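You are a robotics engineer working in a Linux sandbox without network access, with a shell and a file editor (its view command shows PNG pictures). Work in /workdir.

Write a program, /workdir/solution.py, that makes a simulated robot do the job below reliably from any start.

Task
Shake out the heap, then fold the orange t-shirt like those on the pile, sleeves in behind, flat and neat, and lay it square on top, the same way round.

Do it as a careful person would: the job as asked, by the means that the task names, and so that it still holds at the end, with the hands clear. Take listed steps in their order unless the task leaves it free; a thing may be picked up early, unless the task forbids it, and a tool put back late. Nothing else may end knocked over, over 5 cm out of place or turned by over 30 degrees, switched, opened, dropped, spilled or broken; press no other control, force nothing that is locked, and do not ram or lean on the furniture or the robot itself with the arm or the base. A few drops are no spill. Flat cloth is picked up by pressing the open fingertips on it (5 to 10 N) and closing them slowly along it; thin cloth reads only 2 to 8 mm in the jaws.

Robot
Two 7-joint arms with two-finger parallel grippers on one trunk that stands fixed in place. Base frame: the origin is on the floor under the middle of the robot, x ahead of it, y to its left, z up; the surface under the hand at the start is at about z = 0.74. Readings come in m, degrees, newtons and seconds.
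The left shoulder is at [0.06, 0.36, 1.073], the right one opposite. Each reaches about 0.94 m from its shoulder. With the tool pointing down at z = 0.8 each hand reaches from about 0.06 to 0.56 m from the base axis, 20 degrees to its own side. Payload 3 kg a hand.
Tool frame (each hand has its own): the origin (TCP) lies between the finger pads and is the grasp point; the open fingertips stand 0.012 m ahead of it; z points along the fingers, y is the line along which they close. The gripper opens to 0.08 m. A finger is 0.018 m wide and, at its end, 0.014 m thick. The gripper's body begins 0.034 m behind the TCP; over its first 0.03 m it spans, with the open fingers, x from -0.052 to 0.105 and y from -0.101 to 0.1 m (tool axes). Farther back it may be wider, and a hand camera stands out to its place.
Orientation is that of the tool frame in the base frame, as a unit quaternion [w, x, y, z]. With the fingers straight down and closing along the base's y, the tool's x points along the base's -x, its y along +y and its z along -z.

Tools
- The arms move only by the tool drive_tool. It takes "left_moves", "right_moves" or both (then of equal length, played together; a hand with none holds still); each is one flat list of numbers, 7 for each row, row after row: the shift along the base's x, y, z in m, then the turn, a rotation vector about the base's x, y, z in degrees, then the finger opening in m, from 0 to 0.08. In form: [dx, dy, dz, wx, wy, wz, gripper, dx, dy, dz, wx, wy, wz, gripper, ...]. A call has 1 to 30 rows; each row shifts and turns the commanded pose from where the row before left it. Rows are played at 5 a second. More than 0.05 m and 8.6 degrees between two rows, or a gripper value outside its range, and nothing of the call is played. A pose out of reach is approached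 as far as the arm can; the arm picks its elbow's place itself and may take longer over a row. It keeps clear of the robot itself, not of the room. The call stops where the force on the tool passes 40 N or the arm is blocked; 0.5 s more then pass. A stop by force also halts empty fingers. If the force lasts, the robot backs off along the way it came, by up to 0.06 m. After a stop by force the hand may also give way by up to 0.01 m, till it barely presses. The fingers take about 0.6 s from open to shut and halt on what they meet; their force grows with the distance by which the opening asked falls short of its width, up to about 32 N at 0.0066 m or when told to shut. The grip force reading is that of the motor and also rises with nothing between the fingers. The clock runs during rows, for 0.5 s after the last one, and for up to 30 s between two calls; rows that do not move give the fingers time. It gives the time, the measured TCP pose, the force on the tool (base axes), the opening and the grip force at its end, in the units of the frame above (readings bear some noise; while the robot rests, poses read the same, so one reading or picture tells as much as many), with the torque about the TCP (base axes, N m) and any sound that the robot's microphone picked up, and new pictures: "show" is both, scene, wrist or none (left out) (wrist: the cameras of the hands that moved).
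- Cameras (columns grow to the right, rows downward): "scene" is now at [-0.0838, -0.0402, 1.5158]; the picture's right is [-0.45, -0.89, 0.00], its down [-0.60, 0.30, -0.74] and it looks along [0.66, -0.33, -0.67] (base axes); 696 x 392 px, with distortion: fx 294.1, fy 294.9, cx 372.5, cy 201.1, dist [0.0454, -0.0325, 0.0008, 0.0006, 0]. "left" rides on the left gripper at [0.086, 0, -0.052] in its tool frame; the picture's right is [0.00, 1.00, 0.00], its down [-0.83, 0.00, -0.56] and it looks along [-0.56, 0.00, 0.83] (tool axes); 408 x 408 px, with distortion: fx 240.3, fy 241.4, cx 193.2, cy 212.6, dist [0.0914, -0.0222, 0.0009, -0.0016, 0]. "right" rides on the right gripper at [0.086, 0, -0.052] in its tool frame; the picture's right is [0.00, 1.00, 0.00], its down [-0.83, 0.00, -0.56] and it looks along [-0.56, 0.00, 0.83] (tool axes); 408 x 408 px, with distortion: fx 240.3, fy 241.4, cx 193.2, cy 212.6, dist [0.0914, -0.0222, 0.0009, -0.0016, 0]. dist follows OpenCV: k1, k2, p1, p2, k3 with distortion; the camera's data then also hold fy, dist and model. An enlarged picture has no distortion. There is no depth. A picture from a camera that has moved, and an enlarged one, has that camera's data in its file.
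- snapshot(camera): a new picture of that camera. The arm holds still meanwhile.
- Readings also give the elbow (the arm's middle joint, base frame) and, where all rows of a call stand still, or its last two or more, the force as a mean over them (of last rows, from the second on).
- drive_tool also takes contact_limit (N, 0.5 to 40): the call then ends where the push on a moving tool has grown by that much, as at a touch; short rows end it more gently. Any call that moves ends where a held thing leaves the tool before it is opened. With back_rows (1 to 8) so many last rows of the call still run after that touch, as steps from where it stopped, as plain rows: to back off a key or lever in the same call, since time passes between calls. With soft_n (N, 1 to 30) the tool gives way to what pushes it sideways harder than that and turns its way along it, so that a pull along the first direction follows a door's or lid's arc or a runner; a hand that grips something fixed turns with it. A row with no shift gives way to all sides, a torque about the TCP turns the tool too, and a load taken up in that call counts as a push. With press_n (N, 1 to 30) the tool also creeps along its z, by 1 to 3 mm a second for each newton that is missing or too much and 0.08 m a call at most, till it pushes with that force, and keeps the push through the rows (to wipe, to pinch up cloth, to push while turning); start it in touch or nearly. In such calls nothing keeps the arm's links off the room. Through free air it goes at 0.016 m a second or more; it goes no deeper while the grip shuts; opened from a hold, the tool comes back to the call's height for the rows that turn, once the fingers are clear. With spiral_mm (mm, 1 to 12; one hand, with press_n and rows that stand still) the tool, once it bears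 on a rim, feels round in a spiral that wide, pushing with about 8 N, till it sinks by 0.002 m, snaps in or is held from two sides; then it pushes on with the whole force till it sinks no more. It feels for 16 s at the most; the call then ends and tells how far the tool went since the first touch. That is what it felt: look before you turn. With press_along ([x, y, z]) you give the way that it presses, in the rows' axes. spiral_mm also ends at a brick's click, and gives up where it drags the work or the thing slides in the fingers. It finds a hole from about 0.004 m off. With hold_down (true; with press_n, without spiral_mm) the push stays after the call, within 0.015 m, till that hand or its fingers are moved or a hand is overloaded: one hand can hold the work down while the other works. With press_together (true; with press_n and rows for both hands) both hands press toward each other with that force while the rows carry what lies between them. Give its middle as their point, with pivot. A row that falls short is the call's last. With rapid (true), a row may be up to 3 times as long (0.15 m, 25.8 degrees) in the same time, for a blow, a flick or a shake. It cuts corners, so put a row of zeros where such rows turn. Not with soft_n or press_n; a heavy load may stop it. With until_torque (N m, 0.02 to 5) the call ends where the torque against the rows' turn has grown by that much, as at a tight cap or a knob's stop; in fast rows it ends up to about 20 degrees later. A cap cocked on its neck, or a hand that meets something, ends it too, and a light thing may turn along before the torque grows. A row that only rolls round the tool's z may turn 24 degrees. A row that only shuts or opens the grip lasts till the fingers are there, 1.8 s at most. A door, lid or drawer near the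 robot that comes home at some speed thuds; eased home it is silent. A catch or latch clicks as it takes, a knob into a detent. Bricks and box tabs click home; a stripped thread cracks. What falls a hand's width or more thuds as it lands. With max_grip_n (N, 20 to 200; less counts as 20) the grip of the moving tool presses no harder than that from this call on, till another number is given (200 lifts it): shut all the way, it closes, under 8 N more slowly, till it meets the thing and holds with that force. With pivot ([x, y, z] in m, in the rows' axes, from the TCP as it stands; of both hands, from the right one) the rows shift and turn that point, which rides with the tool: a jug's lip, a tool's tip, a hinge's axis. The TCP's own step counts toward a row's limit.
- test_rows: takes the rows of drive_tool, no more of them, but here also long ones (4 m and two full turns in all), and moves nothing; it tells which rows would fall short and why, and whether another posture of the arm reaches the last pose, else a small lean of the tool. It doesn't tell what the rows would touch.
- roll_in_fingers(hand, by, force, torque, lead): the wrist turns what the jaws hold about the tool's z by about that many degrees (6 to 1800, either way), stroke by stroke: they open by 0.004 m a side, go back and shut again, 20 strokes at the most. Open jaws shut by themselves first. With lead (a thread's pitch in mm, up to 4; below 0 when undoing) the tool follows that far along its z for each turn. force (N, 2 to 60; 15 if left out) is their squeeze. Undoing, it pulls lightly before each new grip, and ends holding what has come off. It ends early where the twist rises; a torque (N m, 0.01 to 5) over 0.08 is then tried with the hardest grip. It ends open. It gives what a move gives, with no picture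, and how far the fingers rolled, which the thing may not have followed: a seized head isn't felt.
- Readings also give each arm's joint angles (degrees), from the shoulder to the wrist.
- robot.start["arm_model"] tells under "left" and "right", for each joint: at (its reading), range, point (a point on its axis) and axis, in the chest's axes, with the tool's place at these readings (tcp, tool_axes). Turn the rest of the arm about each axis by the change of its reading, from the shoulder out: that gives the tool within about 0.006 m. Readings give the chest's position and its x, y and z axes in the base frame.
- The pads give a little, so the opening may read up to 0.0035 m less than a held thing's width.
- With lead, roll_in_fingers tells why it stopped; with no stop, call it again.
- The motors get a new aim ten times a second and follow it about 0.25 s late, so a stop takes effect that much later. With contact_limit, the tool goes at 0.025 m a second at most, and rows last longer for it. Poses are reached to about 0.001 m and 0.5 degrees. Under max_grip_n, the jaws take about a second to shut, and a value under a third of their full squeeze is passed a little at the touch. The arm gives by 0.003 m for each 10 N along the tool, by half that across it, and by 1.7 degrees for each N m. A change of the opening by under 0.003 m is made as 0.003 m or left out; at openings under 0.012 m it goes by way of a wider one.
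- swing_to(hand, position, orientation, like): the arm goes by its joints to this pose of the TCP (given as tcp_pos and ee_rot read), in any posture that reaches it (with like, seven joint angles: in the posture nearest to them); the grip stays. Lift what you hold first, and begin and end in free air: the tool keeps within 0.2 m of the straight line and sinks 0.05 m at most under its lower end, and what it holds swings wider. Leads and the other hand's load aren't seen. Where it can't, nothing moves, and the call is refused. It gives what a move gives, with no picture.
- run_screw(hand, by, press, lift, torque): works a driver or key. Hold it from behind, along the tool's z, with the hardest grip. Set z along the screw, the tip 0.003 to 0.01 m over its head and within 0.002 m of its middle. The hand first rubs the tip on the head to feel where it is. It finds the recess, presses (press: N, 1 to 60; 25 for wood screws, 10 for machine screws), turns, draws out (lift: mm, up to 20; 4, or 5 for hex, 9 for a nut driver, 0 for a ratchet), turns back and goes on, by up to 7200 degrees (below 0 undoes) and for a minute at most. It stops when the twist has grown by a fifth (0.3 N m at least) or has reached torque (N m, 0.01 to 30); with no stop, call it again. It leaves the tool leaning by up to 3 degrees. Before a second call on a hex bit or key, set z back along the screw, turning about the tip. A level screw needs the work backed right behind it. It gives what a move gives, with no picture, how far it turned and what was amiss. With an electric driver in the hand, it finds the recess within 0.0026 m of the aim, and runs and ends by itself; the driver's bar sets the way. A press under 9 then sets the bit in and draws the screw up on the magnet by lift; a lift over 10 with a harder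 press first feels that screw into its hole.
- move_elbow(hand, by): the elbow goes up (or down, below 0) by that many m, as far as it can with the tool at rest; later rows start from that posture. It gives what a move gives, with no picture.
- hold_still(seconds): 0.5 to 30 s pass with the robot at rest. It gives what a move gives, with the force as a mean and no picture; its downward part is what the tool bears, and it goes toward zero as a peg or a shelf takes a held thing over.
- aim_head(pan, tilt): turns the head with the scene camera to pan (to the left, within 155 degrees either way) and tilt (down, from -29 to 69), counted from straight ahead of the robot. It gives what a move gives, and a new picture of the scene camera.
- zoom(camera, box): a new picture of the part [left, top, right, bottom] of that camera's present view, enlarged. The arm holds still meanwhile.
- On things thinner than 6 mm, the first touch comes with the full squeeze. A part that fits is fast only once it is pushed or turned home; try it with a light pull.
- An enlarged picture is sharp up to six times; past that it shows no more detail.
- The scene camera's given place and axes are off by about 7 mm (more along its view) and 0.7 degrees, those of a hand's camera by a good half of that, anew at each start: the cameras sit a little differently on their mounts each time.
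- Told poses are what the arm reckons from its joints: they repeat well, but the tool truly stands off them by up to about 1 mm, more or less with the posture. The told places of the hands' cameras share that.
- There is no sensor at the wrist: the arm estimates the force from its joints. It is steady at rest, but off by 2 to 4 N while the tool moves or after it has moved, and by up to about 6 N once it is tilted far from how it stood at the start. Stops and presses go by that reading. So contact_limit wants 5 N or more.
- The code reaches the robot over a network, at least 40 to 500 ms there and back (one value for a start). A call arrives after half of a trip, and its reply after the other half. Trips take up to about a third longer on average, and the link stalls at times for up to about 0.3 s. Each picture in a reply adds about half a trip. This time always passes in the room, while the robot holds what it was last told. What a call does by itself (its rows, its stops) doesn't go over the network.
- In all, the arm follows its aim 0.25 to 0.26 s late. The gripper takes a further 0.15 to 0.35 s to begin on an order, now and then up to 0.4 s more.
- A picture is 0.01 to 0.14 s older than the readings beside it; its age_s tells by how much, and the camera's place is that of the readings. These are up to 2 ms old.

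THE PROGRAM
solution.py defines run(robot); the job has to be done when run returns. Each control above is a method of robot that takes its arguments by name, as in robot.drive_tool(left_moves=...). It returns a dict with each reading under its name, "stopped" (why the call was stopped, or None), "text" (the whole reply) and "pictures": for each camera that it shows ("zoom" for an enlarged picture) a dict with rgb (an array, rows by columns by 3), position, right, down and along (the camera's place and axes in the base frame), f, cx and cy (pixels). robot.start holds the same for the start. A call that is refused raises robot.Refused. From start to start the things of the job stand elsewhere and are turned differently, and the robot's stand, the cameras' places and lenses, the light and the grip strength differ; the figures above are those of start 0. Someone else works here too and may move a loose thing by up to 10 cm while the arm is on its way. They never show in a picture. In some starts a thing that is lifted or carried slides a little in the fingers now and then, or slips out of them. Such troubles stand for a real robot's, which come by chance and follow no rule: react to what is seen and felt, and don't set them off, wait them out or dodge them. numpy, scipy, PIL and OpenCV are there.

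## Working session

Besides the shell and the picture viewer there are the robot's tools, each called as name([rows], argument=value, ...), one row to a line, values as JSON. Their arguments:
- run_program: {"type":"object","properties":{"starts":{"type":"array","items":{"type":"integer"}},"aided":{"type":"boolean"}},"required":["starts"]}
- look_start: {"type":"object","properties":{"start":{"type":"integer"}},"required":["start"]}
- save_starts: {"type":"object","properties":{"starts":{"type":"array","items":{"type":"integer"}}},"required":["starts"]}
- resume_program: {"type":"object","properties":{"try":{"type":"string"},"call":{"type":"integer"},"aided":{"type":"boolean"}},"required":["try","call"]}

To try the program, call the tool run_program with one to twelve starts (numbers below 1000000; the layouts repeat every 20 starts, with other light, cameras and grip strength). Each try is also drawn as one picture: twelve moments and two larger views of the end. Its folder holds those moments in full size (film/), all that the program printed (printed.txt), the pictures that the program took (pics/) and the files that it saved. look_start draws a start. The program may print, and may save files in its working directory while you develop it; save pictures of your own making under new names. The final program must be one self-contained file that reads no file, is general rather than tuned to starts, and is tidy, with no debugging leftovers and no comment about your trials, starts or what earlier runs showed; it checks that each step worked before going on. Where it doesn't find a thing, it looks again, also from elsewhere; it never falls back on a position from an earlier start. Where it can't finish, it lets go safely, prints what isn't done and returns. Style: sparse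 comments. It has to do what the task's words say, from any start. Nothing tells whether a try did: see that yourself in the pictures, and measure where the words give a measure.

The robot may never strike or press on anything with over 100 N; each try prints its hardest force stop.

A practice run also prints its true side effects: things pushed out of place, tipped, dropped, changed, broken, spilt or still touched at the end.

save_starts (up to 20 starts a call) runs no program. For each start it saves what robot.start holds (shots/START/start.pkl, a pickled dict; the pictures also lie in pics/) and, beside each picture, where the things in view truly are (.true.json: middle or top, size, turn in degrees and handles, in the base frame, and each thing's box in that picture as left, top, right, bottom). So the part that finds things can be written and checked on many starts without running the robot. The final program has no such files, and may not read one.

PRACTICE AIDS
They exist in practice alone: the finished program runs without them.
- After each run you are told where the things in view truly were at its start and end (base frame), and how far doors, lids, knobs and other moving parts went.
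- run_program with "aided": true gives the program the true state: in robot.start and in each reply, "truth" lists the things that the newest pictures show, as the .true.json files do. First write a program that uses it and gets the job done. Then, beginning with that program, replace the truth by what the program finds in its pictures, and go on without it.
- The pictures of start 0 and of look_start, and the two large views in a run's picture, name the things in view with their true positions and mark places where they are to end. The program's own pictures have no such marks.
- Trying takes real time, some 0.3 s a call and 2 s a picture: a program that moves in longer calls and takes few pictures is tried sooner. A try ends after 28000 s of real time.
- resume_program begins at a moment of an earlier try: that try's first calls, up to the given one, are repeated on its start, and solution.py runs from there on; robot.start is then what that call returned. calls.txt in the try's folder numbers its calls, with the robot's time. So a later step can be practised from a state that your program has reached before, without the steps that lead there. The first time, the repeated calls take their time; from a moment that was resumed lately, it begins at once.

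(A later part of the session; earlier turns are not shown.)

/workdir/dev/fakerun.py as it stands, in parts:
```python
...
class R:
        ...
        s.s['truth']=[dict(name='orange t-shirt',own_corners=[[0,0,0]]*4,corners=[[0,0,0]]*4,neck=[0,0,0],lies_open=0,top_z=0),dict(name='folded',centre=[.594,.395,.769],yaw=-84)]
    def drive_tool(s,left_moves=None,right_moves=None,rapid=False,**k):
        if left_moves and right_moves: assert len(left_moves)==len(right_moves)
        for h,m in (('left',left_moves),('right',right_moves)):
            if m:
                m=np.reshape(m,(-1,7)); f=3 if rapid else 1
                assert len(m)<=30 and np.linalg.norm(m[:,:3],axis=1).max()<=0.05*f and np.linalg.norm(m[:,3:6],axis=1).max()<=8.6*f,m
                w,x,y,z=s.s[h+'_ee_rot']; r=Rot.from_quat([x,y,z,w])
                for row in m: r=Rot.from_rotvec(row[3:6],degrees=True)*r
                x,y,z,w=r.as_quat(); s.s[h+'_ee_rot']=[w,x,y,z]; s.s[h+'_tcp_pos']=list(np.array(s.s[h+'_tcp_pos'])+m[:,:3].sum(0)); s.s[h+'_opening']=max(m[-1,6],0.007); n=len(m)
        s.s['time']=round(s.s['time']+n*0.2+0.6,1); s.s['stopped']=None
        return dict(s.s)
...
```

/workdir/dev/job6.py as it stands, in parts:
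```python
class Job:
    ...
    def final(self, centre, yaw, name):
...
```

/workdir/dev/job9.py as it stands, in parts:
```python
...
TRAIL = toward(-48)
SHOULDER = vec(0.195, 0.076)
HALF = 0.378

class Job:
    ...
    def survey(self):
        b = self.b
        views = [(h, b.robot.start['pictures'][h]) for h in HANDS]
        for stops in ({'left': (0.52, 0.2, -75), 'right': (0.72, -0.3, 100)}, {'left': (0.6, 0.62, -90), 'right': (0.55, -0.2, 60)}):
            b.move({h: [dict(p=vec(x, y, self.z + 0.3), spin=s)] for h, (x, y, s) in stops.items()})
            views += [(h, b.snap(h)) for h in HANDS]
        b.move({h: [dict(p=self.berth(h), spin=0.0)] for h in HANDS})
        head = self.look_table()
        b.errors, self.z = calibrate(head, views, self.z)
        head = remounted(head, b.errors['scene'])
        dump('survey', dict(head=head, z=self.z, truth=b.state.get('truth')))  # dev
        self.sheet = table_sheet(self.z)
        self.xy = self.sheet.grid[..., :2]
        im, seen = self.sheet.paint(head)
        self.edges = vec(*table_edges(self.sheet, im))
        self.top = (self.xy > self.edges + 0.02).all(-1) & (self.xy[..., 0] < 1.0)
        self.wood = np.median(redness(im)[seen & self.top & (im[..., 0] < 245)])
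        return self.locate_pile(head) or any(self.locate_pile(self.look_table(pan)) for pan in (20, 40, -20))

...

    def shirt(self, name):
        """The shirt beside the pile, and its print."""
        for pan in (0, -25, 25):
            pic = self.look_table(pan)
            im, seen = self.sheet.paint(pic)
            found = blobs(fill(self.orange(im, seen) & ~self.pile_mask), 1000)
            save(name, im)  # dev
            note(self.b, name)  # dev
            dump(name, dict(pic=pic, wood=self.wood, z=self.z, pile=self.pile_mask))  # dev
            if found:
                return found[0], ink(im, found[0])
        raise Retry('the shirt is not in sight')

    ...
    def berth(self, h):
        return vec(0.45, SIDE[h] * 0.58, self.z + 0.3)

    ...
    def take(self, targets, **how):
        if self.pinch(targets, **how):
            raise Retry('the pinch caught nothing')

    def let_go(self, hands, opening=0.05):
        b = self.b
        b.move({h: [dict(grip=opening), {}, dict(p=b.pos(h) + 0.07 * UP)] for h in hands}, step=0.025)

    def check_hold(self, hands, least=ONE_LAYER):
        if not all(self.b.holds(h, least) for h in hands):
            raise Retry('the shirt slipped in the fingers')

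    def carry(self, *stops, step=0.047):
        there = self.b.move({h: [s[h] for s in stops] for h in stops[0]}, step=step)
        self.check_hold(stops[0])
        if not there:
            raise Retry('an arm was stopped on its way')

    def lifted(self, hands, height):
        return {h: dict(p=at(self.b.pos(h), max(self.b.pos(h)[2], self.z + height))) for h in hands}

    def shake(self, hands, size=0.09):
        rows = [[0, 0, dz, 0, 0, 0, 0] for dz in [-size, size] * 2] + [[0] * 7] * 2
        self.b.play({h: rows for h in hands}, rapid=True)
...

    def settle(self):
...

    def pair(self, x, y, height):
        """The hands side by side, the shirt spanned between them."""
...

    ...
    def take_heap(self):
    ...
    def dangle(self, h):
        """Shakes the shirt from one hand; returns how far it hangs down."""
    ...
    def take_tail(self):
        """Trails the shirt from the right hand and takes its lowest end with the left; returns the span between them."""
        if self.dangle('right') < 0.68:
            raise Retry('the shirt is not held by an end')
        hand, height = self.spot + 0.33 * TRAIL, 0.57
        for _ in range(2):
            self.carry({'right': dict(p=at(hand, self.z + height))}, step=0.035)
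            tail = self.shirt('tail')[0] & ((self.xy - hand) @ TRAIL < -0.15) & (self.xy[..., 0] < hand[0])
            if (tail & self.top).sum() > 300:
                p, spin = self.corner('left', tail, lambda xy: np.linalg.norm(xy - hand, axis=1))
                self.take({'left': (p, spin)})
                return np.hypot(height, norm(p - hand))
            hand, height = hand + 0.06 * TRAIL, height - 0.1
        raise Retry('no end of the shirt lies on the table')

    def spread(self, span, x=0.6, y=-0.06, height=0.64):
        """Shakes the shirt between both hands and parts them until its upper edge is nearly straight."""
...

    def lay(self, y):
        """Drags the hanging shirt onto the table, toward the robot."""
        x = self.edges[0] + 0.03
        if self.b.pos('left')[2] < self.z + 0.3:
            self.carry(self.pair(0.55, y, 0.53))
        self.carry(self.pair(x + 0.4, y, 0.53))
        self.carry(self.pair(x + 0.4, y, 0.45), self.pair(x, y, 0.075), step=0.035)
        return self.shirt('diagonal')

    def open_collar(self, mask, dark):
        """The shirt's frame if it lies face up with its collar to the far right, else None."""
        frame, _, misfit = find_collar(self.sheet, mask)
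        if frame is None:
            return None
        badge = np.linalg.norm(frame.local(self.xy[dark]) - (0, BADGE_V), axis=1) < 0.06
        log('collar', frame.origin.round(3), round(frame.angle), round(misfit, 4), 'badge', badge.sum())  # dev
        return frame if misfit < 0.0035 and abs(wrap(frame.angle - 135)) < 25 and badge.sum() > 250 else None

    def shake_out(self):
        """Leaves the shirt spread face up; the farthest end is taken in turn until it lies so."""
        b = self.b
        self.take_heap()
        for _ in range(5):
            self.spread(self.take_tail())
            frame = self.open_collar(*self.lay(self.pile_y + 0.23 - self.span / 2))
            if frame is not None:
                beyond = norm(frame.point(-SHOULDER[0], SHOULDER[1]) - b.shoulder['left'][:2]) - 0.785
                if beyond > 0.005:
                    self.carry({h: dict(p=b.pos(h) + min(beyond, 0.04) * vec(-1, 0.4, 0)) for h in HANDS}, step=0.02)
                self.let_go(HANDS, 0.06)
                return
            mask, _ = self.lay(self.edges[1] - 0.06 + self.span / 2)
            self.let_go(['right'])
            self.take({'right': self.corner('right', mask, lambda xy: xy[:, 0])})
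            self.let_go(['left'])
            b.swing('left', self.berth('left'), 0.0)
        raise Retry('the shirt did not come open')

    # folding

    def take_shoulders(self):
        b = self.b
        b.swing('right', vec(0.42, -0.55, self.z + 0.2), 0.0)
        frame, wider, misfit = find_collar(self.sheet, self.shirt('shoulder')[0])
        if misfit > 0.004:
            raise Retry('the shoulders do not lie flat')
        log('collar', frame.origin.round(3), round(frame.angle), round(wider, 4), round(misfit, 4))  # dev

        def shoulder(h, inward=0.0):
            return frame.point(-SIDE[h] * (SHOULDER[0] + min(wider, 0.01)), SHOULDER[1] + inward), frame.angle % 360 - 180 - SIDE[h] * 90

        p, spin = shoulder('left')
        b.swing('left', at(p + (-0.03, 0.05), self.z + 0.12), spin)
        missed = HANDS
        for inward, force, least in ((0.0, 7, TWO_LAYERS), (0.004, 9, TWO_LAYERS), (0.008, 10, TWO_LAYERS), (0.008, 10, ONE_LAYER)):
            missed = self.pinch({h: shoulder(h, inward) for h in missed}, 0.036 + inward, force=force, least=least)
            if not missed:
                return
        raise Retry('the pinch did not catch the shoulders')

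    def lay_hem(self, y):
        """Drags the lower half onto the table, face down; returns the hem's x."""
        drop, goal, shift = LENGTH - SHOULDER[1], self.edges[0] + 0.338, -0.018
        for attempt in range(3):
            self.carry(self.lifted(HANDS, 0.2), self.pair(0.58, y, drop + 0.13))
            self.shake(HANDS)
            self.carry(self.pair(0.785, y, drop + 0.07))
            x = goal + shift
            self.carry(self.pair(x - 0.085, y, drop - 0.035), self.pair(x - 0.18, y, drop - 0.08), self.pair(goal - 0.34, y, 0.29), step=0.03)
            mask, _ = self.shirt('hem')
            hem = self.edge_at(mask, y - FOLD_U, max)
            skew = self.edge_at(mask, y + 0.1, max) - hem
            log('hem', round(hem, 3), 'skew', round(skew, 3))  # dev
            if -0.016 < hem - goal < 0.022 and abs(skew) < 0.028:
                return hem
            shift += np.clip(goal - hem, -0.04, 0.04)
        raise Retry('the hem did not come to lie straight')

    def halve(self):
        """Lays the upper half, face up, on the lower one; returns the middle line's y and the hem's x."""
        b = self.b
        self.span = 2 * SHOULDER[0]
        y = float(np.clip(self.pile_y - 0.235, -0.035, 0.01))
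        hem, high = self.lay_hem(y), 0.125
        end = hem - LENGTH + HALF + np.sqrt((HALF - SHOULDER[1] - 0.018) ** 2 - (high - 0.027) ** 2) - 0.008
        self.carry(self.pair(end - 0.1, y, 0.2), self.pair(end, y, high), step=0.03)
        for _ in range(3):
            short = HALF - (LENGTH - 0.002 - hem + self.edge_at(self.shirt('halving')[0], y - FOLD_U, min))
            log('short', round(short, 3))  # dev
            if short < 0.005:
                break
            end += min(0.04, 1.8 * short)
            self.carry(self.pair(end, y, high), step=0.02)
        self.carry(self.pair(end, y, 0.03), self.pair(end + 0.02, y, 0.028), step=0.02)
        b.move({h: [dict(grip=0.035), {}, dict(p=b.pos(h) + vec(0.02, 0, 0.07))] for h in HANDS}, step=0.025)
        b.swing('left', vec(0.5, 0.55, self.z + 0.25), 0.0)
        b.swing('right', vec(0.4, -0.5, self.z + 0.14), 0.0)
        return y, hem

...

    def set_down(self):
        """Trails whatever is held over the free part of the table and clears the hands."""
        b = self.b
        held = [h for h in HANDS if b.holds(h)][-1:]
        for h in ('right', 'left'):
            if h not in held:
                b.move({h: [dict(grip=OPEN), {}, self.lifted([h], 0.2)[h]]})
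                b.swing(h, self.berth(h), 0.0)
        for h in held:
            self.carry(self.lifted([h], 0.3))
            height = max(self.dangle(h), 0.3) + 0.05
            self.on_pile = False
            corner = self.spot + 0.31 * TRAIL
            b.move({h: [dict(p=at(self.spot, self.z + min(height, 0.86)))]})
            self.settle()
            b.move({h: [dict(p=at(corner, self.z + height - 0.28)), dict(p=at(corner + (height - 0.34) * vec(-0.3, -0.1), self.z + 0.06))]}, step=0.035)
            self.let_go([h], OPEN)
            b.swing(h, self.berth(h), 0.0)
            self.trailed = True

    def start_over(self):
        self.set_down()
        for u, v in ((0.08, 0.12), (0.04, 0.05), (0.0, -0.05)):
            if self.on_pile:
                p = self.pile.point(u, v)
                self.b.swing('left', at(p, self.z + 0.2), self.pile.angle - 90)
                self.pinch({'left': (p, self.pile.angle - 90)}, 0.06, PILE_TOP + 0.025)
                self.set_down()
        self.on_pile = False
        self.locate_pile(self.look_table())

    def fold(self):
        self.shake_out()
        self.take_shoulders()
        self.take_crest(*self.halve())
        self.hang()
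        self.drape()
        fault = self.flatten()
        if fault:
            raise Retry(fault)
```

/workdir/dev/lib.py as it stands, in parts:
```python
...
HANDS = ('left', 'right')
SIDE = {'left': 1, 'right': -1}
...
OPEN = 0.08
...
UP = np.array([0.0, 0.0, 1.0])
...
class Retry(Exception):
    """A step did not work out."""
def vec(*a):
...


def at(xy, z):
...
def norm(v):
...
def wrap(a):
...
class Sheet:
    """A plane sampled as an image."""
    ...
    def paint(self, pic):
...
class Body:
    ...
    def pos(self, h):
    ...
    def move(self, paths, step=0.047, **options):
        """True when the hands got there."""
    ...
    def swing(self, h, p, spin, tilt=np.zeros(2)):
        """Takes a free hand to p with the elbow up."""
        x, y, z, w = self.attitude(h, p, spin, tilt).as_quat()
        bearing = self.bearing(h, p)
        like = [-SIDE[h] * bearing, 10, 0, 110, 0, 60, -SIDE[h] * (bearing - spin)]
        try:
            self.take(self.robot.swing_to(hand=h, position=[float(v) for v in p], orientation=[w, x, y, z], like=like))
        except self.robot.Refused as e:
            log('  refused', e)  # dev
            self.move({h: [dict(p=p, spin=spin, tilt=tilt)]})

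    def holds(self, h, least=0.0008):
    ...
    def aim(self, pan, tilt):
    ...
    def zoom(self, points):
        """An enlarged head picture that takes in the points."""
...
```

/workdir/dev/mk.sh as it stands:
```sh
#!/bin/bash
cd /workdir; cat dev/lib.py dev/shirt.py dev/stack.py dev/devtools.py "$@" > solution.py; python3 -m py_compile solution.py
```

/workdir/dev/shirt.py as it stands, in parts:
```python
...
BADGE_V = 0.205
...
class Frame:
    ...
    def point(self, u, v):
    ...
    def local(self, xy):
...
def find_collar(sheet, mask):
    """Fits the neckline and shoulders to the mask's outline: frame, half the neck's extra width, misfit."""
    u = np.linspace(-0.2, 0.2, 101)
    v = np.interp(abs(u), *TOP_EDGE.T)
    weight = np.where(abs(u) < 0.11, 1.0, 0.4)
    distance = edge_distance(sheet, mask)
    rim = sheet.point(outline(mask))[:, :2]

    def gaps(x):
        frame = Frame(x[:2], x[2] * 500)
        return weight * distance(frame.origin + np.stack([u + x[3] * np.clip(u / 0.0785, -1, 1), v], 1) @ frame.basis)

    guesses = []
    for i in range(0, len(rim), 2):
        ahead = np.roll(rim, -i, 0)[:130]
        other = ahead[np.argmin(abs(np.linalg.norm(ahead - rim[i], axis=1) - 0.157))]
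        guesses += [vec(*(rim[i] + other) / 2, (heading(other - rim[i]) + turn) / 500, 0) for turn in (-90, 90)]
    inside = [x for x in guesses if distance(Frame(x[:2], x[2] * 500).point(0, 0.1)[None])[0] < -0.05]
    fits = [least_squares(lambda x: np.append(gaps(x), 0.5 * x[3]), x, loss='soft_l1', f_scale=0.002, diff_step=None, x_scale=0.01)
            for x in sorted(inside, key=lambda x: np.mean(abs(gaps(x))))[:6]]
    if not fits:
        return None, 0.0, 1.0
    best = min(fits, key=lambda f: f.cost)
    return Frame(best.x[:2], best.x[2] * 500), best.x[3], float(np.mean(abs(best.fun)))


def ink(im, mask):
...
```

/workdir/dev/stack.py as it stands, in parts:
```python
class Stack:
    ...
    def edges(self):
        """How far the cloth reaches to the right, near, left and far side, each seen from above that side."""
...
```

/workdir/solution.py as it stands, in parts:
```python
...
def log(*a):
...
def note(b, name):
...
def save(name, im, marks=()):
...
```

```bash
cd /workdir; cp dev/job9.py dev/job10.py; python3 - <<'E'
p='dev/job10.py'; s=open(p).read()
def rep(a,b):
    global s
    assert s.count(a)==1,a
    s=s.replace(a,b)
rep("self.dangle('right') < 0.68","self.dangle('right') < 0.6")
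rep('''    def check_hold(self''','''    def clear(self, hands):
        for h in hands:
            self.b.move({h: [dict(grip=OPEN), {}, self.lifted([h], 0.14)[h]]})
            self.b.swing(h, self.berth(h), 0.0)

    def check_hold(self''')
rep('''    def lay(self, y):
        """Drags the hanging shirt onto the table, toward the robot."""
        x = self.edges[0] + 0.03
''','''    def lay(self, y, margin):
        """Drags the hanging shirt onto the table, until the hands are that far from its near edge."""
        x, far = self.edges[0] + margin, self.edges[0] + 0.43
''')
rep('''        self.carry(self.pair(x + 0.4, y, 0.53))
        self.carry(self.pair(x + 0.4, y, 0.45), self.pair(x, y, 0.075), step=0.035)
        return self.shirt('diagonal')
''','''        self.carry(self.pair(far, y, 0.53))
        self.carry(self.pair(far, y, 0.45), self.pair(x, y, 0.075), step=0.035)

    def lay_aside(self, y):
        self.lay(y, 0.07)
        self.let_go(HANDS)
        self.clear(HANDS)
''')
a=s.index("    def open_collar"); b=s.index("    # folding")
s=s[:a]+'''    def shake_out(self):
        """Takes the farthest end in turn until the shirt lies with its collar open to the far right; tells if its print shows."""
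        b = self.b
        self.take_heap()
        for _ in range(5):
            self.spread(self.take_tail())
            self.lay(self.pile_y + 0.23 - self.span / 2, 0.03)
            mask, dark = self.shirt('diagonal')
            frame, _, misfit = find_collar(self.sheet, mask)
            if frame:  # dev
                log('collar', frame.origin.round(3), round(frame.angle), round(misfit, 4))  # dev
            if misfit < 0.0035 and abs(wrap(frame.angle - 135)) < 25:
                beyond = norm(frame.point(-SHOULDER[0], SHOULDER[1]) - b.shoulder['left'][:2]) - 0.785
                if beyond > 0.005:
                    self.carry({h: dict(p=b.pos(h) + min(beyond, 0.04) * vec(-1, 0.4, 0)) for h in HANDS}, step=0.02)
                self.let_go(HANDS, 0.06)
                return np.sum(np.linalg.norm(frame.local(self.xy[dark]) - (0, BADGE_V), axis=1) < 0.06) > 250
            self.lay_aside(self.edges[1] - 0.06 + self.span / 2)
            p, spin = self.corner('right', self.shirt('aside')[0], lambda xy: xy[:, 0])
            b.swing('right', at(p - (0.03, 0.03), self.z + 0.15), spin)
            self.take({'right': (p, spin)})
        raise Retry('the shirt did not come open')

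'''+s[b:]
rep('''        p, spin = shoulder('left')
''','''        self.span = 2 * SHOULDER[0]
        p, spin = shoulder('left')
''')
rep('''        b = self.b
        self.span = 2 * SHOULDER[0]
        y = float''','''        b = self.b
        y = float''')
rep('''    def lay_hem(self, y):''','''    def check_face(self):
        """Holds the shirt up by the shoulders; if it shows its back, it is laid down face up to be taken anew."""
        x, y, height = 0.6, -0.06, 0.68
        self.carry(self.lifted(HANDS, 0.2), self.pair(x, y, height))
        self.shake(HANDS)
        self.b.aim(0, 28)
        sheet = Sheet(vec(x, y + 0.15, self.z + height - 0.03), -UP, vec(0, -1, 0), (0.26, 0.3), 0.002)
        im, seen = sheet.paint(self.b.zoom(sheet.point([[0, 0], [150, 0], [0, 130], [150, 130]])))
        save('front', im)  # dev
        log('front', ink(im, seen).sum())  # dev
        if ink(im, seen).sum() < 250:
            self.lay_aside(self.pile_y - 0.35)
            raise Retry('the shirt was held back to front')

    def lay_hem(self, y):''')
a=s.index("    def set_down"); b=s.index("    def start_over")
s=s[:a]+'''    def set_down(self):
        """Trails whatever is held over the free part of the table and clears the hands."""
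        b = self.b
        held = [h for h in HANDS if b.holds(h)][-1:]
        self.clear([h for h in ('right', 'left') if h not in held])
        for h in held:
            if not b.move(self.lifted([h], 0.3)):
                b.swing(h, at(self.spot + (0.08, 0), self.z + 0.45), -SIDE[h] * 45.0)
            height = max(self.dangle(h), 0.3) + 0.05
            self.on_pile = False
            corner = self.spot + 0.31 * TRAIL
            b.move({h: [dict(p=at(self.spot, self.z + min(height, 0.86)))]})
            self.settle()
            b.move({h: [dict(p=at(corner, self.z + height - 0.28)), dict(p=at(corner + (height - 0.34) * vec(-0.3, -0.1), self.z + 0.06))]}, step=0.035)
            self.clear([h])
            self.trailed = True

'''.replace("b.move(self.lifted([h], 0.3))","b.move({h: [self.lifted([h], 0.3)[h]]})")+s[b:]
rep('''        self.shake_out()
        self.take_shoulders()
''','''        face_up = self.shake_out()
        self.take_shoulders()
        if not face_up:
            self.check_face()
''')
open(p,'w').write(s)
E
cat > dev/main.py <<'E'


def run(robot):
    job = Job(robot)
    if not job.survey():
        print('Not done: the pile of folded shirts was not found, so the shirt is left as it lay.')
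        return
    placings = 0
    for attempt in range(ATTEMPTS):
        try:
            if attempt:
                job.start_over()
            job.fold()
            return
        except (Retry, robot.Refused) as error:
            fault = error
            note(job.b, f'RETRY {fault}')  # dev
        placings += job.on_pile
        if placings == PLACINGS or job.b.state['time'] > PATIENCE:
            break
    try:
        job.set_down()
    except (Retry, robot.Refused):
        job.clear(HANDS)
    print(f'Not done: the shirt is not folded neatly on the pile ({fault}).')
E
sed -i 's/^HALF = 0.378$/HALF = 0.378\nATTEMPTS, PLACINGS, PATIENCE = 8, 3, 1200/' dev/job10.py
cat > dev/final.py <<'E'
# builds the tidy solution.py: final.py job.py
import re,sys
head='"""Shakes out the heaped t-shirt, folds it and lays it on the pile."""\n'
s=head+''.join(open('/workdir/dev/'+f).read() for f in ('lib.py','shirt.py','stack.py',sys.argv[1],'main.py'))
s=''.join(l for l in s.splitlines(True) if not l.rstrip().endswith('# dev'))
s=re.sub(r"self\.shirt\('\w+'\)","self.shirt()",s).replace('def shirt(self, name)','def shirt(self)')
s=s.replace('Refused as e:','Refused:').replace(', diff_step=None','')
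open('/workdir/solution.py','w').write(s)
E
python3 dev/final.py job10.py; python3 -m pyflakes solution.py 2>&1 | head; grep -n -E "log\(|note\(|save\(|dump\(|report\(|truth|dev" solution.py; wc -l solution.py; awk 'length>150' solution.py | wc -l; sed -n '/def shake_out/,/# folding/p' solution.py
```

```text
python3.13: No module named pyflakes
113:    return np.log((im[..., 0] + 4) / (im[..., 1] + 4))
118:    return np.log((im[..., 0] + 4) / (im[..., 2] + 4))
162:    grey = np.log(im.astype(np.float32).sum(-1) + 10)
480:    shade = cv2.GaussianBlur(np.log(im[..., :2].sum(-1) + 10.0), (0, 0), 1) + yellowness(im)
511:            grey = np.log(im.astype(np.float32).sum(-1) + 10)
1024 solution.py
5
    def shake_out(self):
        """Takes the farthest end in turn until the shirt lies with its collar open to the far right; tells if its print shows."""
        b = self.b
        self.take_heap()
        for _ in range(5):
            self.spread(self.take_tail())
            self.lay(self.pile_y + 0.23 - self.span / 2, 0.03)
            mask, dark = self.shirt()
            frame, _, misfit = find_collar(self.sheet, mask)
            if misfit < 0.0035 and abs(wrap(frame.angle - 135)) < 25:
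                beyond = norm(frame.point(-SHOULDER[0], SHOULDER[1]) - b.shoulder['left'][:2]) - 0.785
                if beyond > 0.005:
                    self.carry({h: dict(p=b.pos(h) + min(beyond, 0.04) * vec(-1, 0.4, 0)) for h in HANDS}, step=0.02)
                self.let_go(HANDS, 0.06)
                return np.sum(np.linalg.norm(frame.local(self.xy[dark]) - (0, BADGE_V), axis=1) < 0.06) > 250
            self.lay_aside(self.edges[1] - 0.06 + self.span / 2)
            p, spin = self.corner('right', self.shirt()[0], lambda xy: xy[:, 0])
            b.swing('right', at(p - (0.03, 0.03), self.z + 0.15), spin)
            self.take({'right': (p, spin)})
        raise Retry('the shirt did not come open')

    # folding
```

```bash
cd /workdir; dev/mk.sh dev/job10.py dev/e8.py; cat >> dev/fakerun.py <<'E'
    cur[0]='survey'; j.shirt=lambda name: shirt({'aside':'diagonal'}.get(name,name))
    j.span=0.39
    try: j.check_face()
    except S.Retry as e: print(e)
    j.lay_aside(-0.1); print(r.s['time'])
E
python3 dev/fakerun.py; python3 dev/final.py job10.py; python3 - <<'E'
import ast,builtins,re
src=open('/workdir/solution.py').read(); t=ast.parse(src)
defs={n.name for n in ast.walk(t) if isinstance(n,(ast.FunctionDef,ast.ClassDef))}
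stores={n.id for n in ast.walk(t) if isinstance(n,ast.Name) and isinstance(n.ctx,ast.Store)}|{a.arg for n in ast.walk(t) if isinstance(n,ast.arguments) for a in n.args+n.kwonlyargs+[x for x in (n.vararg,n.kwarg) if x]}
imps={(a.asname or a.name) for n in ast.walk(t) if isinstance(n,(ast.Import,ast.ImportFrom)) for a in n.names}
loads={n.id for n in ast.walk(t) if isinstance(n,ast.Name) and isinstance(n.ctx,ast.Load)}
print('undefined',loads-defs-stores-imps-set(dir(builtins)))
attrs={n.attr for n in ast.walk(t) if isinstance(n,ast.Attribute)}
print('unused',(defs|stores|imps)-loads-attrs)
E
```

```text
True [ 0.351 -0.38 ] 0.182294692888427
the print does not show on top
131.4
175.4 True
the shirt slipped in the fingers
undefined set()
unused {'OTHER', '__init__', '_', 'run'}
Traceback (most recent call last):
  File "/workdir/dev/fakerun.py", line 50, in <module>
    j.lay_aside(-0.1); print(r.s['time'])
    ~~~~~~~~~~~^^^^^^
  File "/workdir/solution.py", line 838, in lay_aside
    self.lay(y, 0.07)
    ~~~~~~~~^^^^^^^^^
  File "/workdir/solution.py", line 834, in lay
    self.carry(self.pair(far, y, 0.53))
    ~~~~~~~~~~^^^^^^^^^^^^^^^^^^^^^^^^^
  File "/workdir/solution.py", line 728, in carry
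    self.check_hold(stops[0])
    ~~~~~~~~~~~~~~~^^^^^^^^^^
  File "/workdir/solution.py", line 724, in check_hold
    raise Retry('the shirt slipped in the fingers')
solution.Retry: the shirt slipped in the fingers
```

```bash
cd /workdir; sed -i "s/^    j.span=0.39/    j.span=0.39; j.b.grip=dict(left=0,right=0)/; s/^    j.lay_aside(-0.1)/    j.b.grip=dict(left=0,right=0); j.lay_aside(-0.1)/" dev/fakerun.py; sed -i '/^OTHER = /d' dev/lib.py; dev/mk.sh dev/job10.py dev/e8.py; python3 dev/fakerun.py; tail -3 /tmp/fr/log.txt; python3 dev/final.py job10.py; python3 -m py_compile solution.py; cp solution.py dev/final_a.py
```

```text
True [ 0.351 -0.38 ] 0.182294692888427
the print does not show on top
131.4
175.4 True
the shirt was held back to front
230.0
      joints [8, 7, 5, 111, -1, 62, 13] [1, -10, 4, 132, 1, 58, 5] force [0.0, 0.0, 0.0] [0.0, 0.0, 0.0]
      truth [[0, 0, 0], [0, 0, 0], [0, 0, 0], [0, 0, 0]] neck [0, 0, 0] open 0 top 0
front 0
```

run_program(starts=[100,121,142,163,184,205,226,247,268,289,310,331])

```text
start 100: the program ran to its end; ended at 691 s after 298 calls; force stops 2, the hardest at 40 N; side effects: none; picture: runs/023_start100/film.png
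truly, at the start (base frame, m): orange t-shirt middle [0.632, -0.167, 0.784], its own corners (two of the hem, then the upper outer ends) [[0.538, -0.175, 0.743], [0.642, -0.149, 0.742], [0.551, -0.292, 0.752], [0.563, -0.108, 0.741]], the middle of its top edge [0.741, -0.199, 0.744], 12% lying open; folded orange t-shirt middle [0.582, 0.372, 0.769], turned -95.0 degrees; folded orange t-shirt middle [0.598, 0.369, 0.749], turned -98.0 degrees
truly, at the end (base frame, m): orange t-shirt middle [0.565, 0.371, 0.793], its own corners (two of the hem, then the upper outer ends) [[0.658, 0.333, 0.782], [0.691, 0.271, 0.792], [0.649, 0.368, 0.791], [0.642, 0.337, 0.78]], the middle of its top edge [0.734, 0.348, 0.781], 29% lying open

start 121: the program ran to its end; ended at 226 s after 118 calls; force stops 0; side effects: none; picture: runs/023_start121/film.png
truly, at the start (base frame, m): orange t-shirt middle [0.632, -0.167, 0.784], its own corners (two of the hem, then the upper outer ends) [[0.538, -0.175, 0.743], [0.642, -0.149, 0.742], [0.551, -0.292, 0.752], [0.563, -0.108, 0.741]], the middle of its top edge [0.741, -0.199, 0.744], 12% lying open; folded orange t-shirt middle [0.594, 0.365, 0.769], turned -101.0 degrees; folded orange t-shirt middle [0.61, 0.368, 0.749], turned -104.0 degrees
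truly, at the end (base frame, m): orange t-shirt middle [0.581, 0.363, 0.791], its own corners (two of the hem, then the upper outer ends) [[0.693, 0.361, 0.781], [0.692, 0.272, 0.789], [0.662, 0.364, 0.793], [0.616, 0.319, 0.788]], the middle of its top edge [0.757, 0.319, 0.781], 30% lying open

start 142: the program ran to its end; ended at 221 s after 112 calls; force stops 0; side effects: none; picture: runs/023_start142/film.png
truly, at the start (base frame, m): orange t-shirt middle [0.649, -0.212, 0.784], its own corners (two of the hem, then the upper outer ends) [[0.742, -0.205, 0.743], [0.638, -0.231, 0.742], [0.729, -0.087, 0.752], [0.717, -0.272, 0.741]], the middle of its top edge [0.539, -0.181, 0.744], 12% lying open; folded orange t-shirt middle [0.582, 0.358, 0.769], turned -99.0 degrees; folded orange t-shirt middle [0.598, 0.359, 0.749], turned -102.0 degrees
truly, at the end (base frame, m): orange t-shirt middle [0.558, 0.363, 0.791], its own corners (two of the hem, then the upper outer ends) [[0.656, 0.343, 0.793], [0.685, 0.252, 0.781], [0.617, 0.36, 0.801], [0.615, 0.305, 0.789]], the middle of its top edge [0.734, 0.331, 0.781], 29% lying open

start 163: the program ran to its end; ended at 1236 s after 573 calls; force stops 2, the hardest at 40 N; side effects: none; picture: runs/023_start163/film.png
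truly, at the start (base frame, m): orange t-shirt middle [0.632, -0.167, 0.784], its own corners (two of the hem, then the upper outer ends) [[0.538, -0.175, 0.743], [0.642, -0.149, 0.742], [0.551, -0.292, 0.752], [0.563, -0.108, 0.741]], the middle of its top edge [0.741, -0.199, 0.744], 12% lying open; folded orange t-shirt middle [0.57, 0.335, 0.769], turned -95.0 degrees; folded orange t-shirt middle [0.586, 0.332, 0.749], turned -98.0 degrees
truly, at the end (base frame, m): orange t-shirt middle [0.586, -0.261, 0.772], its own corners (two of the hem, then the upper outer ends) [[0.656, -0.228, 0.745], [0.48, -0.12, 0.742], [0.715, -0.25, 0.751], [0.584, -0.34, 0.801]], the middle of its top edge [0.61, -0.268, 0.823], 18% lying open; folded orange t-shirt middle [0.57, 0.335, 0.769], turned -95.0 degrees; folded orange t-shirt middle [0.586, 0.332, 0.749], turned -98.0 degrees
Not done: the shirt is not folded neatly on the pile (the shirt did not come open).

start 184: the program ran to its end; ended at 261 s after 114 calls; force stops 0; side effects: none; picture: runs/023_start184/film.png
truly, at the start (base frame, m): orange t-shirt middle [0.632, -0.167, 0.784], its own corners (two of the hem, then the upper outer ends) [[0.538, -0.175, 0.743], [0.642, -0.149, 0.742], [0.551, -0.292, 0.752], [0.563, -0.108, 0.741]], the middle of its top edge [0.741, -0.199, 0.744], 12% lying open; folded orange t-shirt middle [0.586, 0.364, 0.769], turned -99.0 degrees; folded orange t-shirt middle [0.601, 0.364, 0.749], turned -102.0 degrees
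truly, at the end (base frame, m): orange t-shirt middle [0.567, 0.361, 0.79], its own corners (two of the hem, then the upper outer ends) [[0.681, 0.37, 0.781], [0.673, 0.273, 0.793], [0.66, 0.359, 0.793], [0.594, 0.322, 0.783]], the middle of its top edge [0.746, 0.325, 0.781], 31% lying open

start 205: the program ran to its end; ended at 283 s after 129 calls; force stops 0; side effects: none; picture: runs/023_start205/film.png
truly, at the start (base frame, m): orange t-shirt middle [0.648, -0.213, 0.784], its own corners (two of the hem, then the upper outer ends) [[0.742, -0.205, 0.743], [0.638, -0.231, 0.742], [0.729, -0.088, 0.752], [0.717, -0.272, 0.741]], the middle of its top edge [0.539, -0.181, 0.744], 12% lying open; folded orange t-shirt middle [0.582, 0.359, 0.769], turned -90.0 degrees; folded orange t-shirt middle [0.599, 0.363, 0.749], turned -92.0 degrees
truly, at the end (base frame, m): orange t-shirt middle [0.582, 0.352, 0.791], its own corners (two of the hem, then the upper outer ends) [[0.692, 0.317, 0.785], [0.697, 0.289, 0.79], [0.659, 0.383, 0.8], [0.662, 0.281, 0.78]], the middle of its top edge [0.759, 0.345, 0.781], 28% lying open

start 226: the program ran to its end; ended at 1346 s after 622 calls; force stops 1, the hardest at 40 N; side effects: none; picture: runs/023_start226/film.png
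truly, at the start (base frame, m): orange t-shirt middle [0.632, -0.167, 0.784], its own corners (two of the hem, then the upper outer ends) [[0.538, -0.175, 0.743], [0.642, -0.149, 0.742], [0.551, -0.292, 0.752], [0.563, -0.108, 0.741]], the middle of its top edge [0.741, -0.199, 0.744], 12% lying open; folded orange t-shirt middle [0.58, 0.381, 0.769], turned -83.0 degrees; folded orange t-shirt middle [0.595, 0.393, 0.749], turned -86.0 degrees
truly, at the end (base frame, m): orange t-shirt middle [0.562, 0.374, 0.793], its own corners (two of the hem, then the upper outer ends) [[0.66, 0.329, 0.784], [0.673, 0.273, 0.791], [0.6, 0.42, 0.799], [0.64, 0.346, 0.786]], the middle of its top edge [0.738, 0.4, 0.781], 28% lying open

start 247: the program ran to its end; ended at 208 s after 103 calls; force stops 0; side effects: none; picture: runs/023_start247/film.png
truly, at the start (base frame, m): orange t-shirt middle [0.648, -0.213, 0.784], its own corners (two of the hem, then the upper outer ends) [[0.742, -0.205, 0.743], [0.638, -0.231, 0.742], [0.729, -0.088, 0.752], [0.717, -0.272, 0.741]], the middle of its top edge [0.539, -0.181, 0.744], 12% lying open; folded orange t-shirt middle [0.588, 0.334, 0.769], turned -86.0 degrees; folded orange t-shirt middle [0.603, 0.343, 0.749], turned -89.0 degrees
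truly, at the end (base frame, m): orange t-shirt middle [0.566, 0.334, 0.791], its own corners (two of the hem, then the upper outer ends) [[0.682, 0.322, 0.786], [0.687, 0.254, 0.792], [0.638, 0.365, 0.792], [0.641, 0.285, 0.78]], the middle of its top edge [0.73, 0.337, 0.783], 28% lying open

start 268: the program ran to its end; ended at 220 s after 114 calls; force stops 0; side effects: none; picture: runs/023_start268/film.png
truly, at the start (base frame, m): orange t-shirt middle [0.632, -0.167, 0.784], its own corners (two of the hem, then the upper outer ends) [[0.538, -0.175, 0.743], [0.642, -0.149, 0.742], [0.551, -0.292, 0.752], [0.563, -0.108, 0.741]], the middle of its top edge [0.741, -0.199, 0.744], 12% lying open; folded orange t-shirt middle [0.58, 0.391, 0.769], turned -85.0 degrees; folded orange t-shirt middle [0.595, 0.401, 0.749], turned -88.0 degrees
truly, at the end (base frame, m): orange t-shirt middle [0.556, 0.391, 0.791], its own corners (two of the hem, then the upper outer ends) [[0.665, 0.383, 0.783], [0.688, 0.327, 0.796], [0.63, 0.425, 0.797], [0.613, 0.354, 0.789]], the middle of its top edge [0.725, 0.395, 0.781], 29% lying open

start 289: the program ran to its end; ended at 249 s after 105 calls; force stops 0; side effects: none; picture: runs/023_start289/film.png
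truly, at the start (base frame, m): orange t-shirt middle [0.632, -0.167, 0.784], its own corners (two of the hem, then the upper outer ends) [[0.538, -0.175, 0.743], [0.642, -0.149, 0.742], [0.551, -0.292, 0.752], [0.563, -0.108, 0.741]], the middle of its top edge [0.741, -0.199, 0.744], 12% lying open; folded orange t-shirt middle [0.569, 0.391, 0.769], turned -85.0 degrees; folded orange t-shirt middle [0.584, 0.402, 0.749], turned -87.0 degrees
truly, at the end (base frame, m): orange t-shirt middle [0.561, 0.386, 0.791], its own corners (two of the hem, then the upper outer ends) [[0.675, 0.376, 0.783], [0.686, 0.313, 0.789], [0.624, 0.438, 0.798], [0.65, 0.332, 0.78]], the middle of its top edge [0.743, 0.401, 0.781], 29% lying open

start 310: the program ran to its end; ended at 231 s after 123 calls; force stops 2, the hardest at 40 N; side effects: none; picture: runs/023_start310/film.png
truly, at the start (base frame, m): orange t-shirt middle [0.649, -0.212, 0.784], its own corners (two of the hem, then the upper outer ends) [[0.742, -0.205, 0.743], [0.638, -0.231, 0.742], [0.729, -0.087, 0.752], [0.717, -0.272, 0.741]], the middle of its top edge [0.539, -0.181, 0.744], 12% lying open; folded orange t-shirt middle [0.583, 0.382, 0.769], turned -94.0 degrees; folded orange t-shirt middle [0.6, 0.38, 0.749], turned -97.0 degrees
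truly, at the end (base frame, m): orange t-shirt middle [0.561, 0.384, 0.792], its own corners (two of the hem, then the upper outer ends) [[0.625, 0.341, 0.786], [0.688, 0.309, 0.783], [0.641, 0.407, 0.787], [0.63, 0.328, 0.781]], the middle of its top edge [0.748, 0.36, 0.781], 29% lying open

start 331: the program ran to its end; ended at 249 s after 115 calls; force stops 0; side effects: none; picture: runs/023_start331/film.png
truly, at the start (base frame, m): orange t-shirt middle [0.649, -0.212, 0.784], its own corners (two of the hem, then the upper outer ends) [[0.742, -0.205, 0.743], [0.638, -0.231, 0.742], [0.729, -0.087, 0.752], [0.717, -0.272, 0.741]], the middle of its top edge [0.539, -0.181, 0.744], 12% lying open; folded orange t-shirt middle [0.587, 0.368, 0.769], turned -94.0 degrees; folded orange t-shirt middle [0.604, 0.366, 0.749], turned -97.0 degrees
truly, at the end (base frame, m): orange t-shirt middle [0.552, 0.371, 0.791], its own corners (two of the hem, then the upper outer ends) [[0.637, 0.349, 0.781], [0.692, 0.292, 0.784], [0.644, 0.379, 0.784], [0.588, 0.34, 0.784]], the middle of its top edge [0.733, 0.357, 0.781], 30% lying open
```

```bash
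cd /workdir; ls runs/023_start100 runs/023_start100/film; ls runs/023_start100/pics | head -80; cat dev/sheet.py
```

```text
runs/023_start100:
calls.txt
film
film.png
pics
printed.txt
solution.py

runs/023_start100/film:
00_0s.png
01_35s.png
02_83s.png
03_125s.png
04_194s.png
05_272s.png
06_323s.png
07_405s.png
08_450s.png
09_491s.png
10_608s.png
11_691s.png
000_left.json
000_left.png
000_right.json
000_right.png
000_scene.json
000_scene.png
002_left.json
002_left.png
003_right.json
003_right.png
006_left.json
006_left.png
007_right.json
007_right.png
009_scene.json
009_scene.png
010_zoom.json
010_zoom.png
011_zoom.json
011_zoom.png
013_right.json
013_right.png
022_scene.json
022_scene.png
024_scene.json
024_scene.png
026_scene.json
026_scene.png
027_zoom.json
027_zoom.png
033_scene.json
033_scene.png
034_zoom.json
034_zoom.png
037_zoom.json
037_zoom.png
040_zoom.json
040_zoom.png
042_zoom.json
042_zoom.png
046_scene.json
046_scene.png
047_zoom.json
047_zoom.png
051_zoom.json
051_zoom.png
068_zoom.json
068_zoom.png
070_zoom.json
070_zoom.png
077_zoom.json
077_zoom.png
089_zoom.json
089_zoom.png
100_left.json
100_left.png
102_left.json
102_left.png
104_left.json
104_left.png
106_left.json
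106_left.png
124_scene.json
124_scene.png
126_scene.json
126_scene.png
133_scene.json
133_scene.png
134_zoom.json
134_zoom.png
135_zoom.json
135_zoom.png
137_right.json
137_right.png
144_scene.json
144_scene.png
146_scene.json
146_scene.png
148_scene.json
148_scene.png
import sys, glob
from PIL import Image, ImageDraw
# usage: sheet.py out cols width files...
out,cols,w=sys.argv[1],int(sys.argv[2]),int(sys.argv[3])
fs=[f for g in sys.argv[4:] for f in sorted(glob.glob(g))]
ims=[Image.open(f).convert('RGB') for f in fs]
ims=[i.resize((w,int(i.height*w/i.width)),Image.LANCZOS) for i in ims]
rows=[ims[i:i+cols] for i in range(0,len(ims),cols)]
W=Image.new('RGB',(w*cols,sum(max(i.height for i in r) for r in rows)))
y=0;k=0
for r in rows:
    for j,i in enumerate(r):
        W.paste(i,(j*w,y)); ImageDraw.Draw(W).text((j*w+2,y+2),fs[k].replace('runs/','').replace('/pics','').replace('.png',''),fill=(255,255,0)); k+=1
    y+=max(i.height for i in r)
W.save(out)
```

View /workdir/runs/023_start121/film.png

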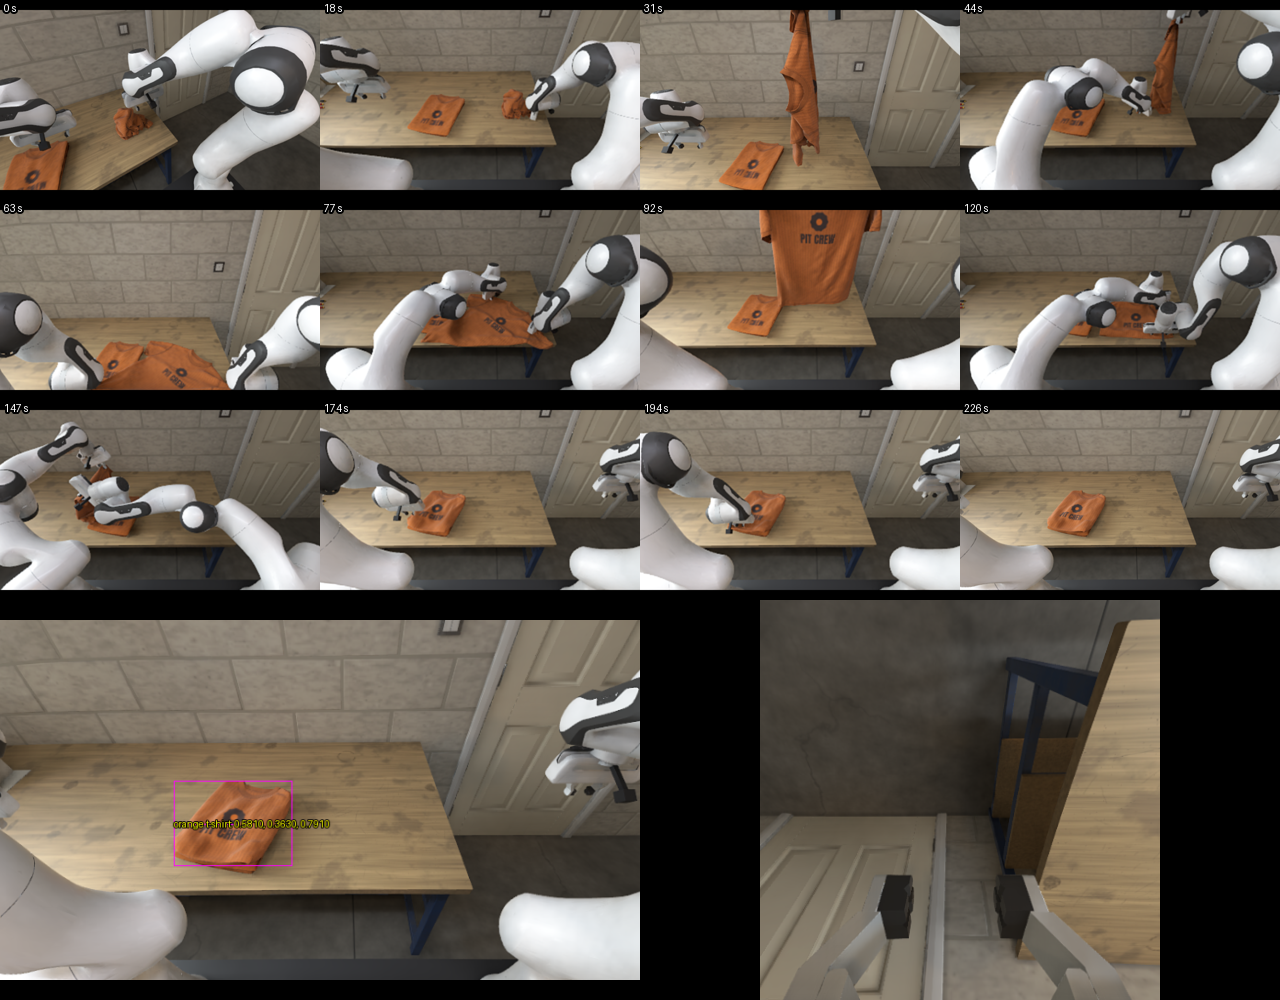

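```bash
cd /workdir; cat runs/023_start100/pics/010_zoom.json; echo; cat runs/023_start100/pics/002_left.json; echo; for s in 100 163 226; do ls runs/023_start$s/pics/*.png | xargs -n1 basename | sed 's/.png//' | head -60 | tr '\n' ' '; echo; done; sed -n 1,130p runs/023_start100/calls.txt | tr '\n' ';' | sed 's/drive_tool/d/g'
```

```text
{"position": [-0.077, -0.0, 1.5111], "right": [0.0001, -1.0, 0.0], "down": [-0.7083, -0.0001, -0.7059], "along": [0.7059, 0.0001, -0.7083], "f": 522.0, "cx": 387.1, "cy": 149.4, "age_s": 0.04}
{"position": [0.4977, 0.2836, 1.0926], "right": [0.9664, 0.2572, 0.0006], "down": [0.2118, -0.7969, 0.5658], "along": [0.146, -0.5467, -0.8245], "f": 240.3, "cx": 193.2, "cy": 212.6, "fy": 241.4, "dist": [0.0914, -0.0222, 0.0009, -0.0016, 0], "model": "radial", "age_s": 0.041}
000_left 000_right 000_scene 002_left 003_right 006_left 007_right 009_scene 010_zoom 011_zoom 013_right 022_scene 024_scene 026_scene 027_zoom 033_scene 034_zoom 037_zoom 040_zoom 042_zoom 046_scene 047_zoom 051_zoom 068_zoom 070_zoom 077_zoom 089_zoom 100_left 102_left 104_left 106_left 124_scene 126_scene 133_scene 134_zoom 135_zoom 137_right 144_scene 146_scene 148_scene 149_zoom 155_scene 156_zoom 158_zoom 160_zoom 163_scene 164_zoom 174_zoom 184_scene 186_scene 188_scene 189_zoom 195_scene 196_zoom 198_zoom 201_scene 202_zoom 211_zoom 219_scene 221_scene 
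000_left 000_right 000_scene 002_left 003_right 006_left 007_right 009_scene 010_zoom 011_zoom 013_right 022_scene 024_scene 026_scene 027_zoom 034_scene 035_zoom 038_zoom 040_zoom 043_zoom 047_scene 048_zoom 051_zoom 065_zoom 072_zoom 078_zoom 086_scene 088_scene 095_scene 096_zoom 097_zoom 099_right 106_scene 108_scene 110_scene 111_zoom 117_scene 118_zoom 121_zoom 123_zoom 125_zoom 129_scene 130_zoom 140_zoom 152_zoom 153_zoom 156_right 163_scene 165_scene 167_scene 168_zoom 170_zoom 176_scene 177_zoom 180_zoom 182_zoom 184_zoom 187_scene 188_zoom 198_zoom 
000_left 000_right 000_scene 002_left 003_right 006_left 007_right 009_scene 010_zoom 011_zoom 014_right 022_scene 024_scene 026_scene 027_zoom 033_scene 034_zoom 037_zoom 040_zoom 042_zoom 046_scene 047_zoom 050_zoom 063_zoom 065_zoom 071_zoom 084_zoom 094_left 097_left 099_left 101_left 119_scene 121_scene 128_scene 129_zoom 130_zoom 132_right 139_scene 141_scene 143_scene 144_zoom 150_scene 151_zoom 154_zoom 156_zoom 158_zoom 161_scene 162_zoom 172_zoom 179_scene 181_scene 183_scene 184_zoom 190_scene 191_zoom 194_zoom 196_zoom 198_zoom 201_scene 202_zoom 
1 3.3 s d;2 3.5 s snapshot;3 3.9 s snapshot;4 7.5 s d;5 7.7 s snapshot;6 8.1 s snapshot;7 12.2 s d;8 13.6 s aim_head;9 13.9 s zoom;10 15.9 s zoom;11 18.3 s swing_to;12 18.6 s snapshot;13 21.9 s d;14 25.2 s d;15 26.1 s d;16 31.2 s d;17 33.7 s d;18 35.1 s aim_head;19 37.0 s hold_still;20 37.2 s snapshot;21 40.6 s d;22 42.1 s aim_head;23 42.5 s zoom;24 47.0 s d;25 55.0 s d;26 55.9 s d;27 59.8 s d;28 61.3 s aim_head;29 61.7 s zoom;30 63.2 s d;31 65.5 s d;32 65.7 s zoom;33 66.8 s d;34 67.0 s zoom;35 68.0 s d;36 68.3 s zoom;37 71.2 s d;38 76.5 s d;39 78.0 s aim_head;40 78.3 s zoom;41 80.4 s d;42 83.2 s swing_to;43 83.5 s zoom;44 87.1 s swing_to;45 90.2 s d;46 94.3 s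 d;47 96.3 s d;48 97.6 s d;49 101.3 s d;50 102.3 s d;51 106.8 s d;52 109.2 s d;53 111.8 s d;54 117.6 s d;55 117.9 s zoom;56 122.2 s d;57 122.4 s zoom;58 124.7 s d;59 127.2 s d;60 129.4 s swing_to;61 132.1 s swing_to;62 132.3 s zoom;63 138.1 s d;64 147.6 s d;65 150.3 s d;66 152.4 s d;67 160.6 s d;68 161.6 s d;69 165.5 s d;70 166.4 s d;71 168.4 s d;72 168.7 s zoom;73 172.7 s d;74 174.5 s hold_still;75 179.1 s d;76 183.3 s d;77 186.9 s d;78 190.5 s swing_to;79 194.0 s swing_to;80 194.2 s snapshot;81 196.2 s swing_to;82 196.4 s snapshot;83 198.5 s swing_to;84 198.8 s snapshot;85 201.2 s swing_to;86 201.4 s snapshot;87 205.8 s swing_to;88 207.2 s d;89 208.2 s swing_to;90 210.0 s d;91 211.7 s swing_to;92 214.5 s swing_to;93 216.1 s d;94 223.6 s d;95 224.5 s d;96 225.8 s d;97 226.8 s swing_to;98 228.7 s d;99 233.0 s d;100 235.6 s d;101 237.1 s aim_head;102 238.9 s hold_still;103 239.2 s snapshot;104 240.4 s d;105 242.1 s hold_still;106 248.5 s d;107 250.5 s d;108 253.8 s swing_to;109 255.2 s aim_head;110 255.6 s zoom;111 256.0 s zoom;112 259.1 s swing_to;113 259.4 s snapshot;114 263.8 s d;115 271.9 s d;116 272.9 s d;117 278.4 s d;118 280.9 s d;119 282.3 s aim_head;120 284.1 s hold_still;121 284.4 s snapshot;122 287.9 s d;123 289.3 s aim_head;124 289.7 s zoom;125 294.4 s d;126 302.7 s d;127 303.7 s d;128 308.4 s d;129 309.9 s aim_head;130 310.3 s zoom;
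```

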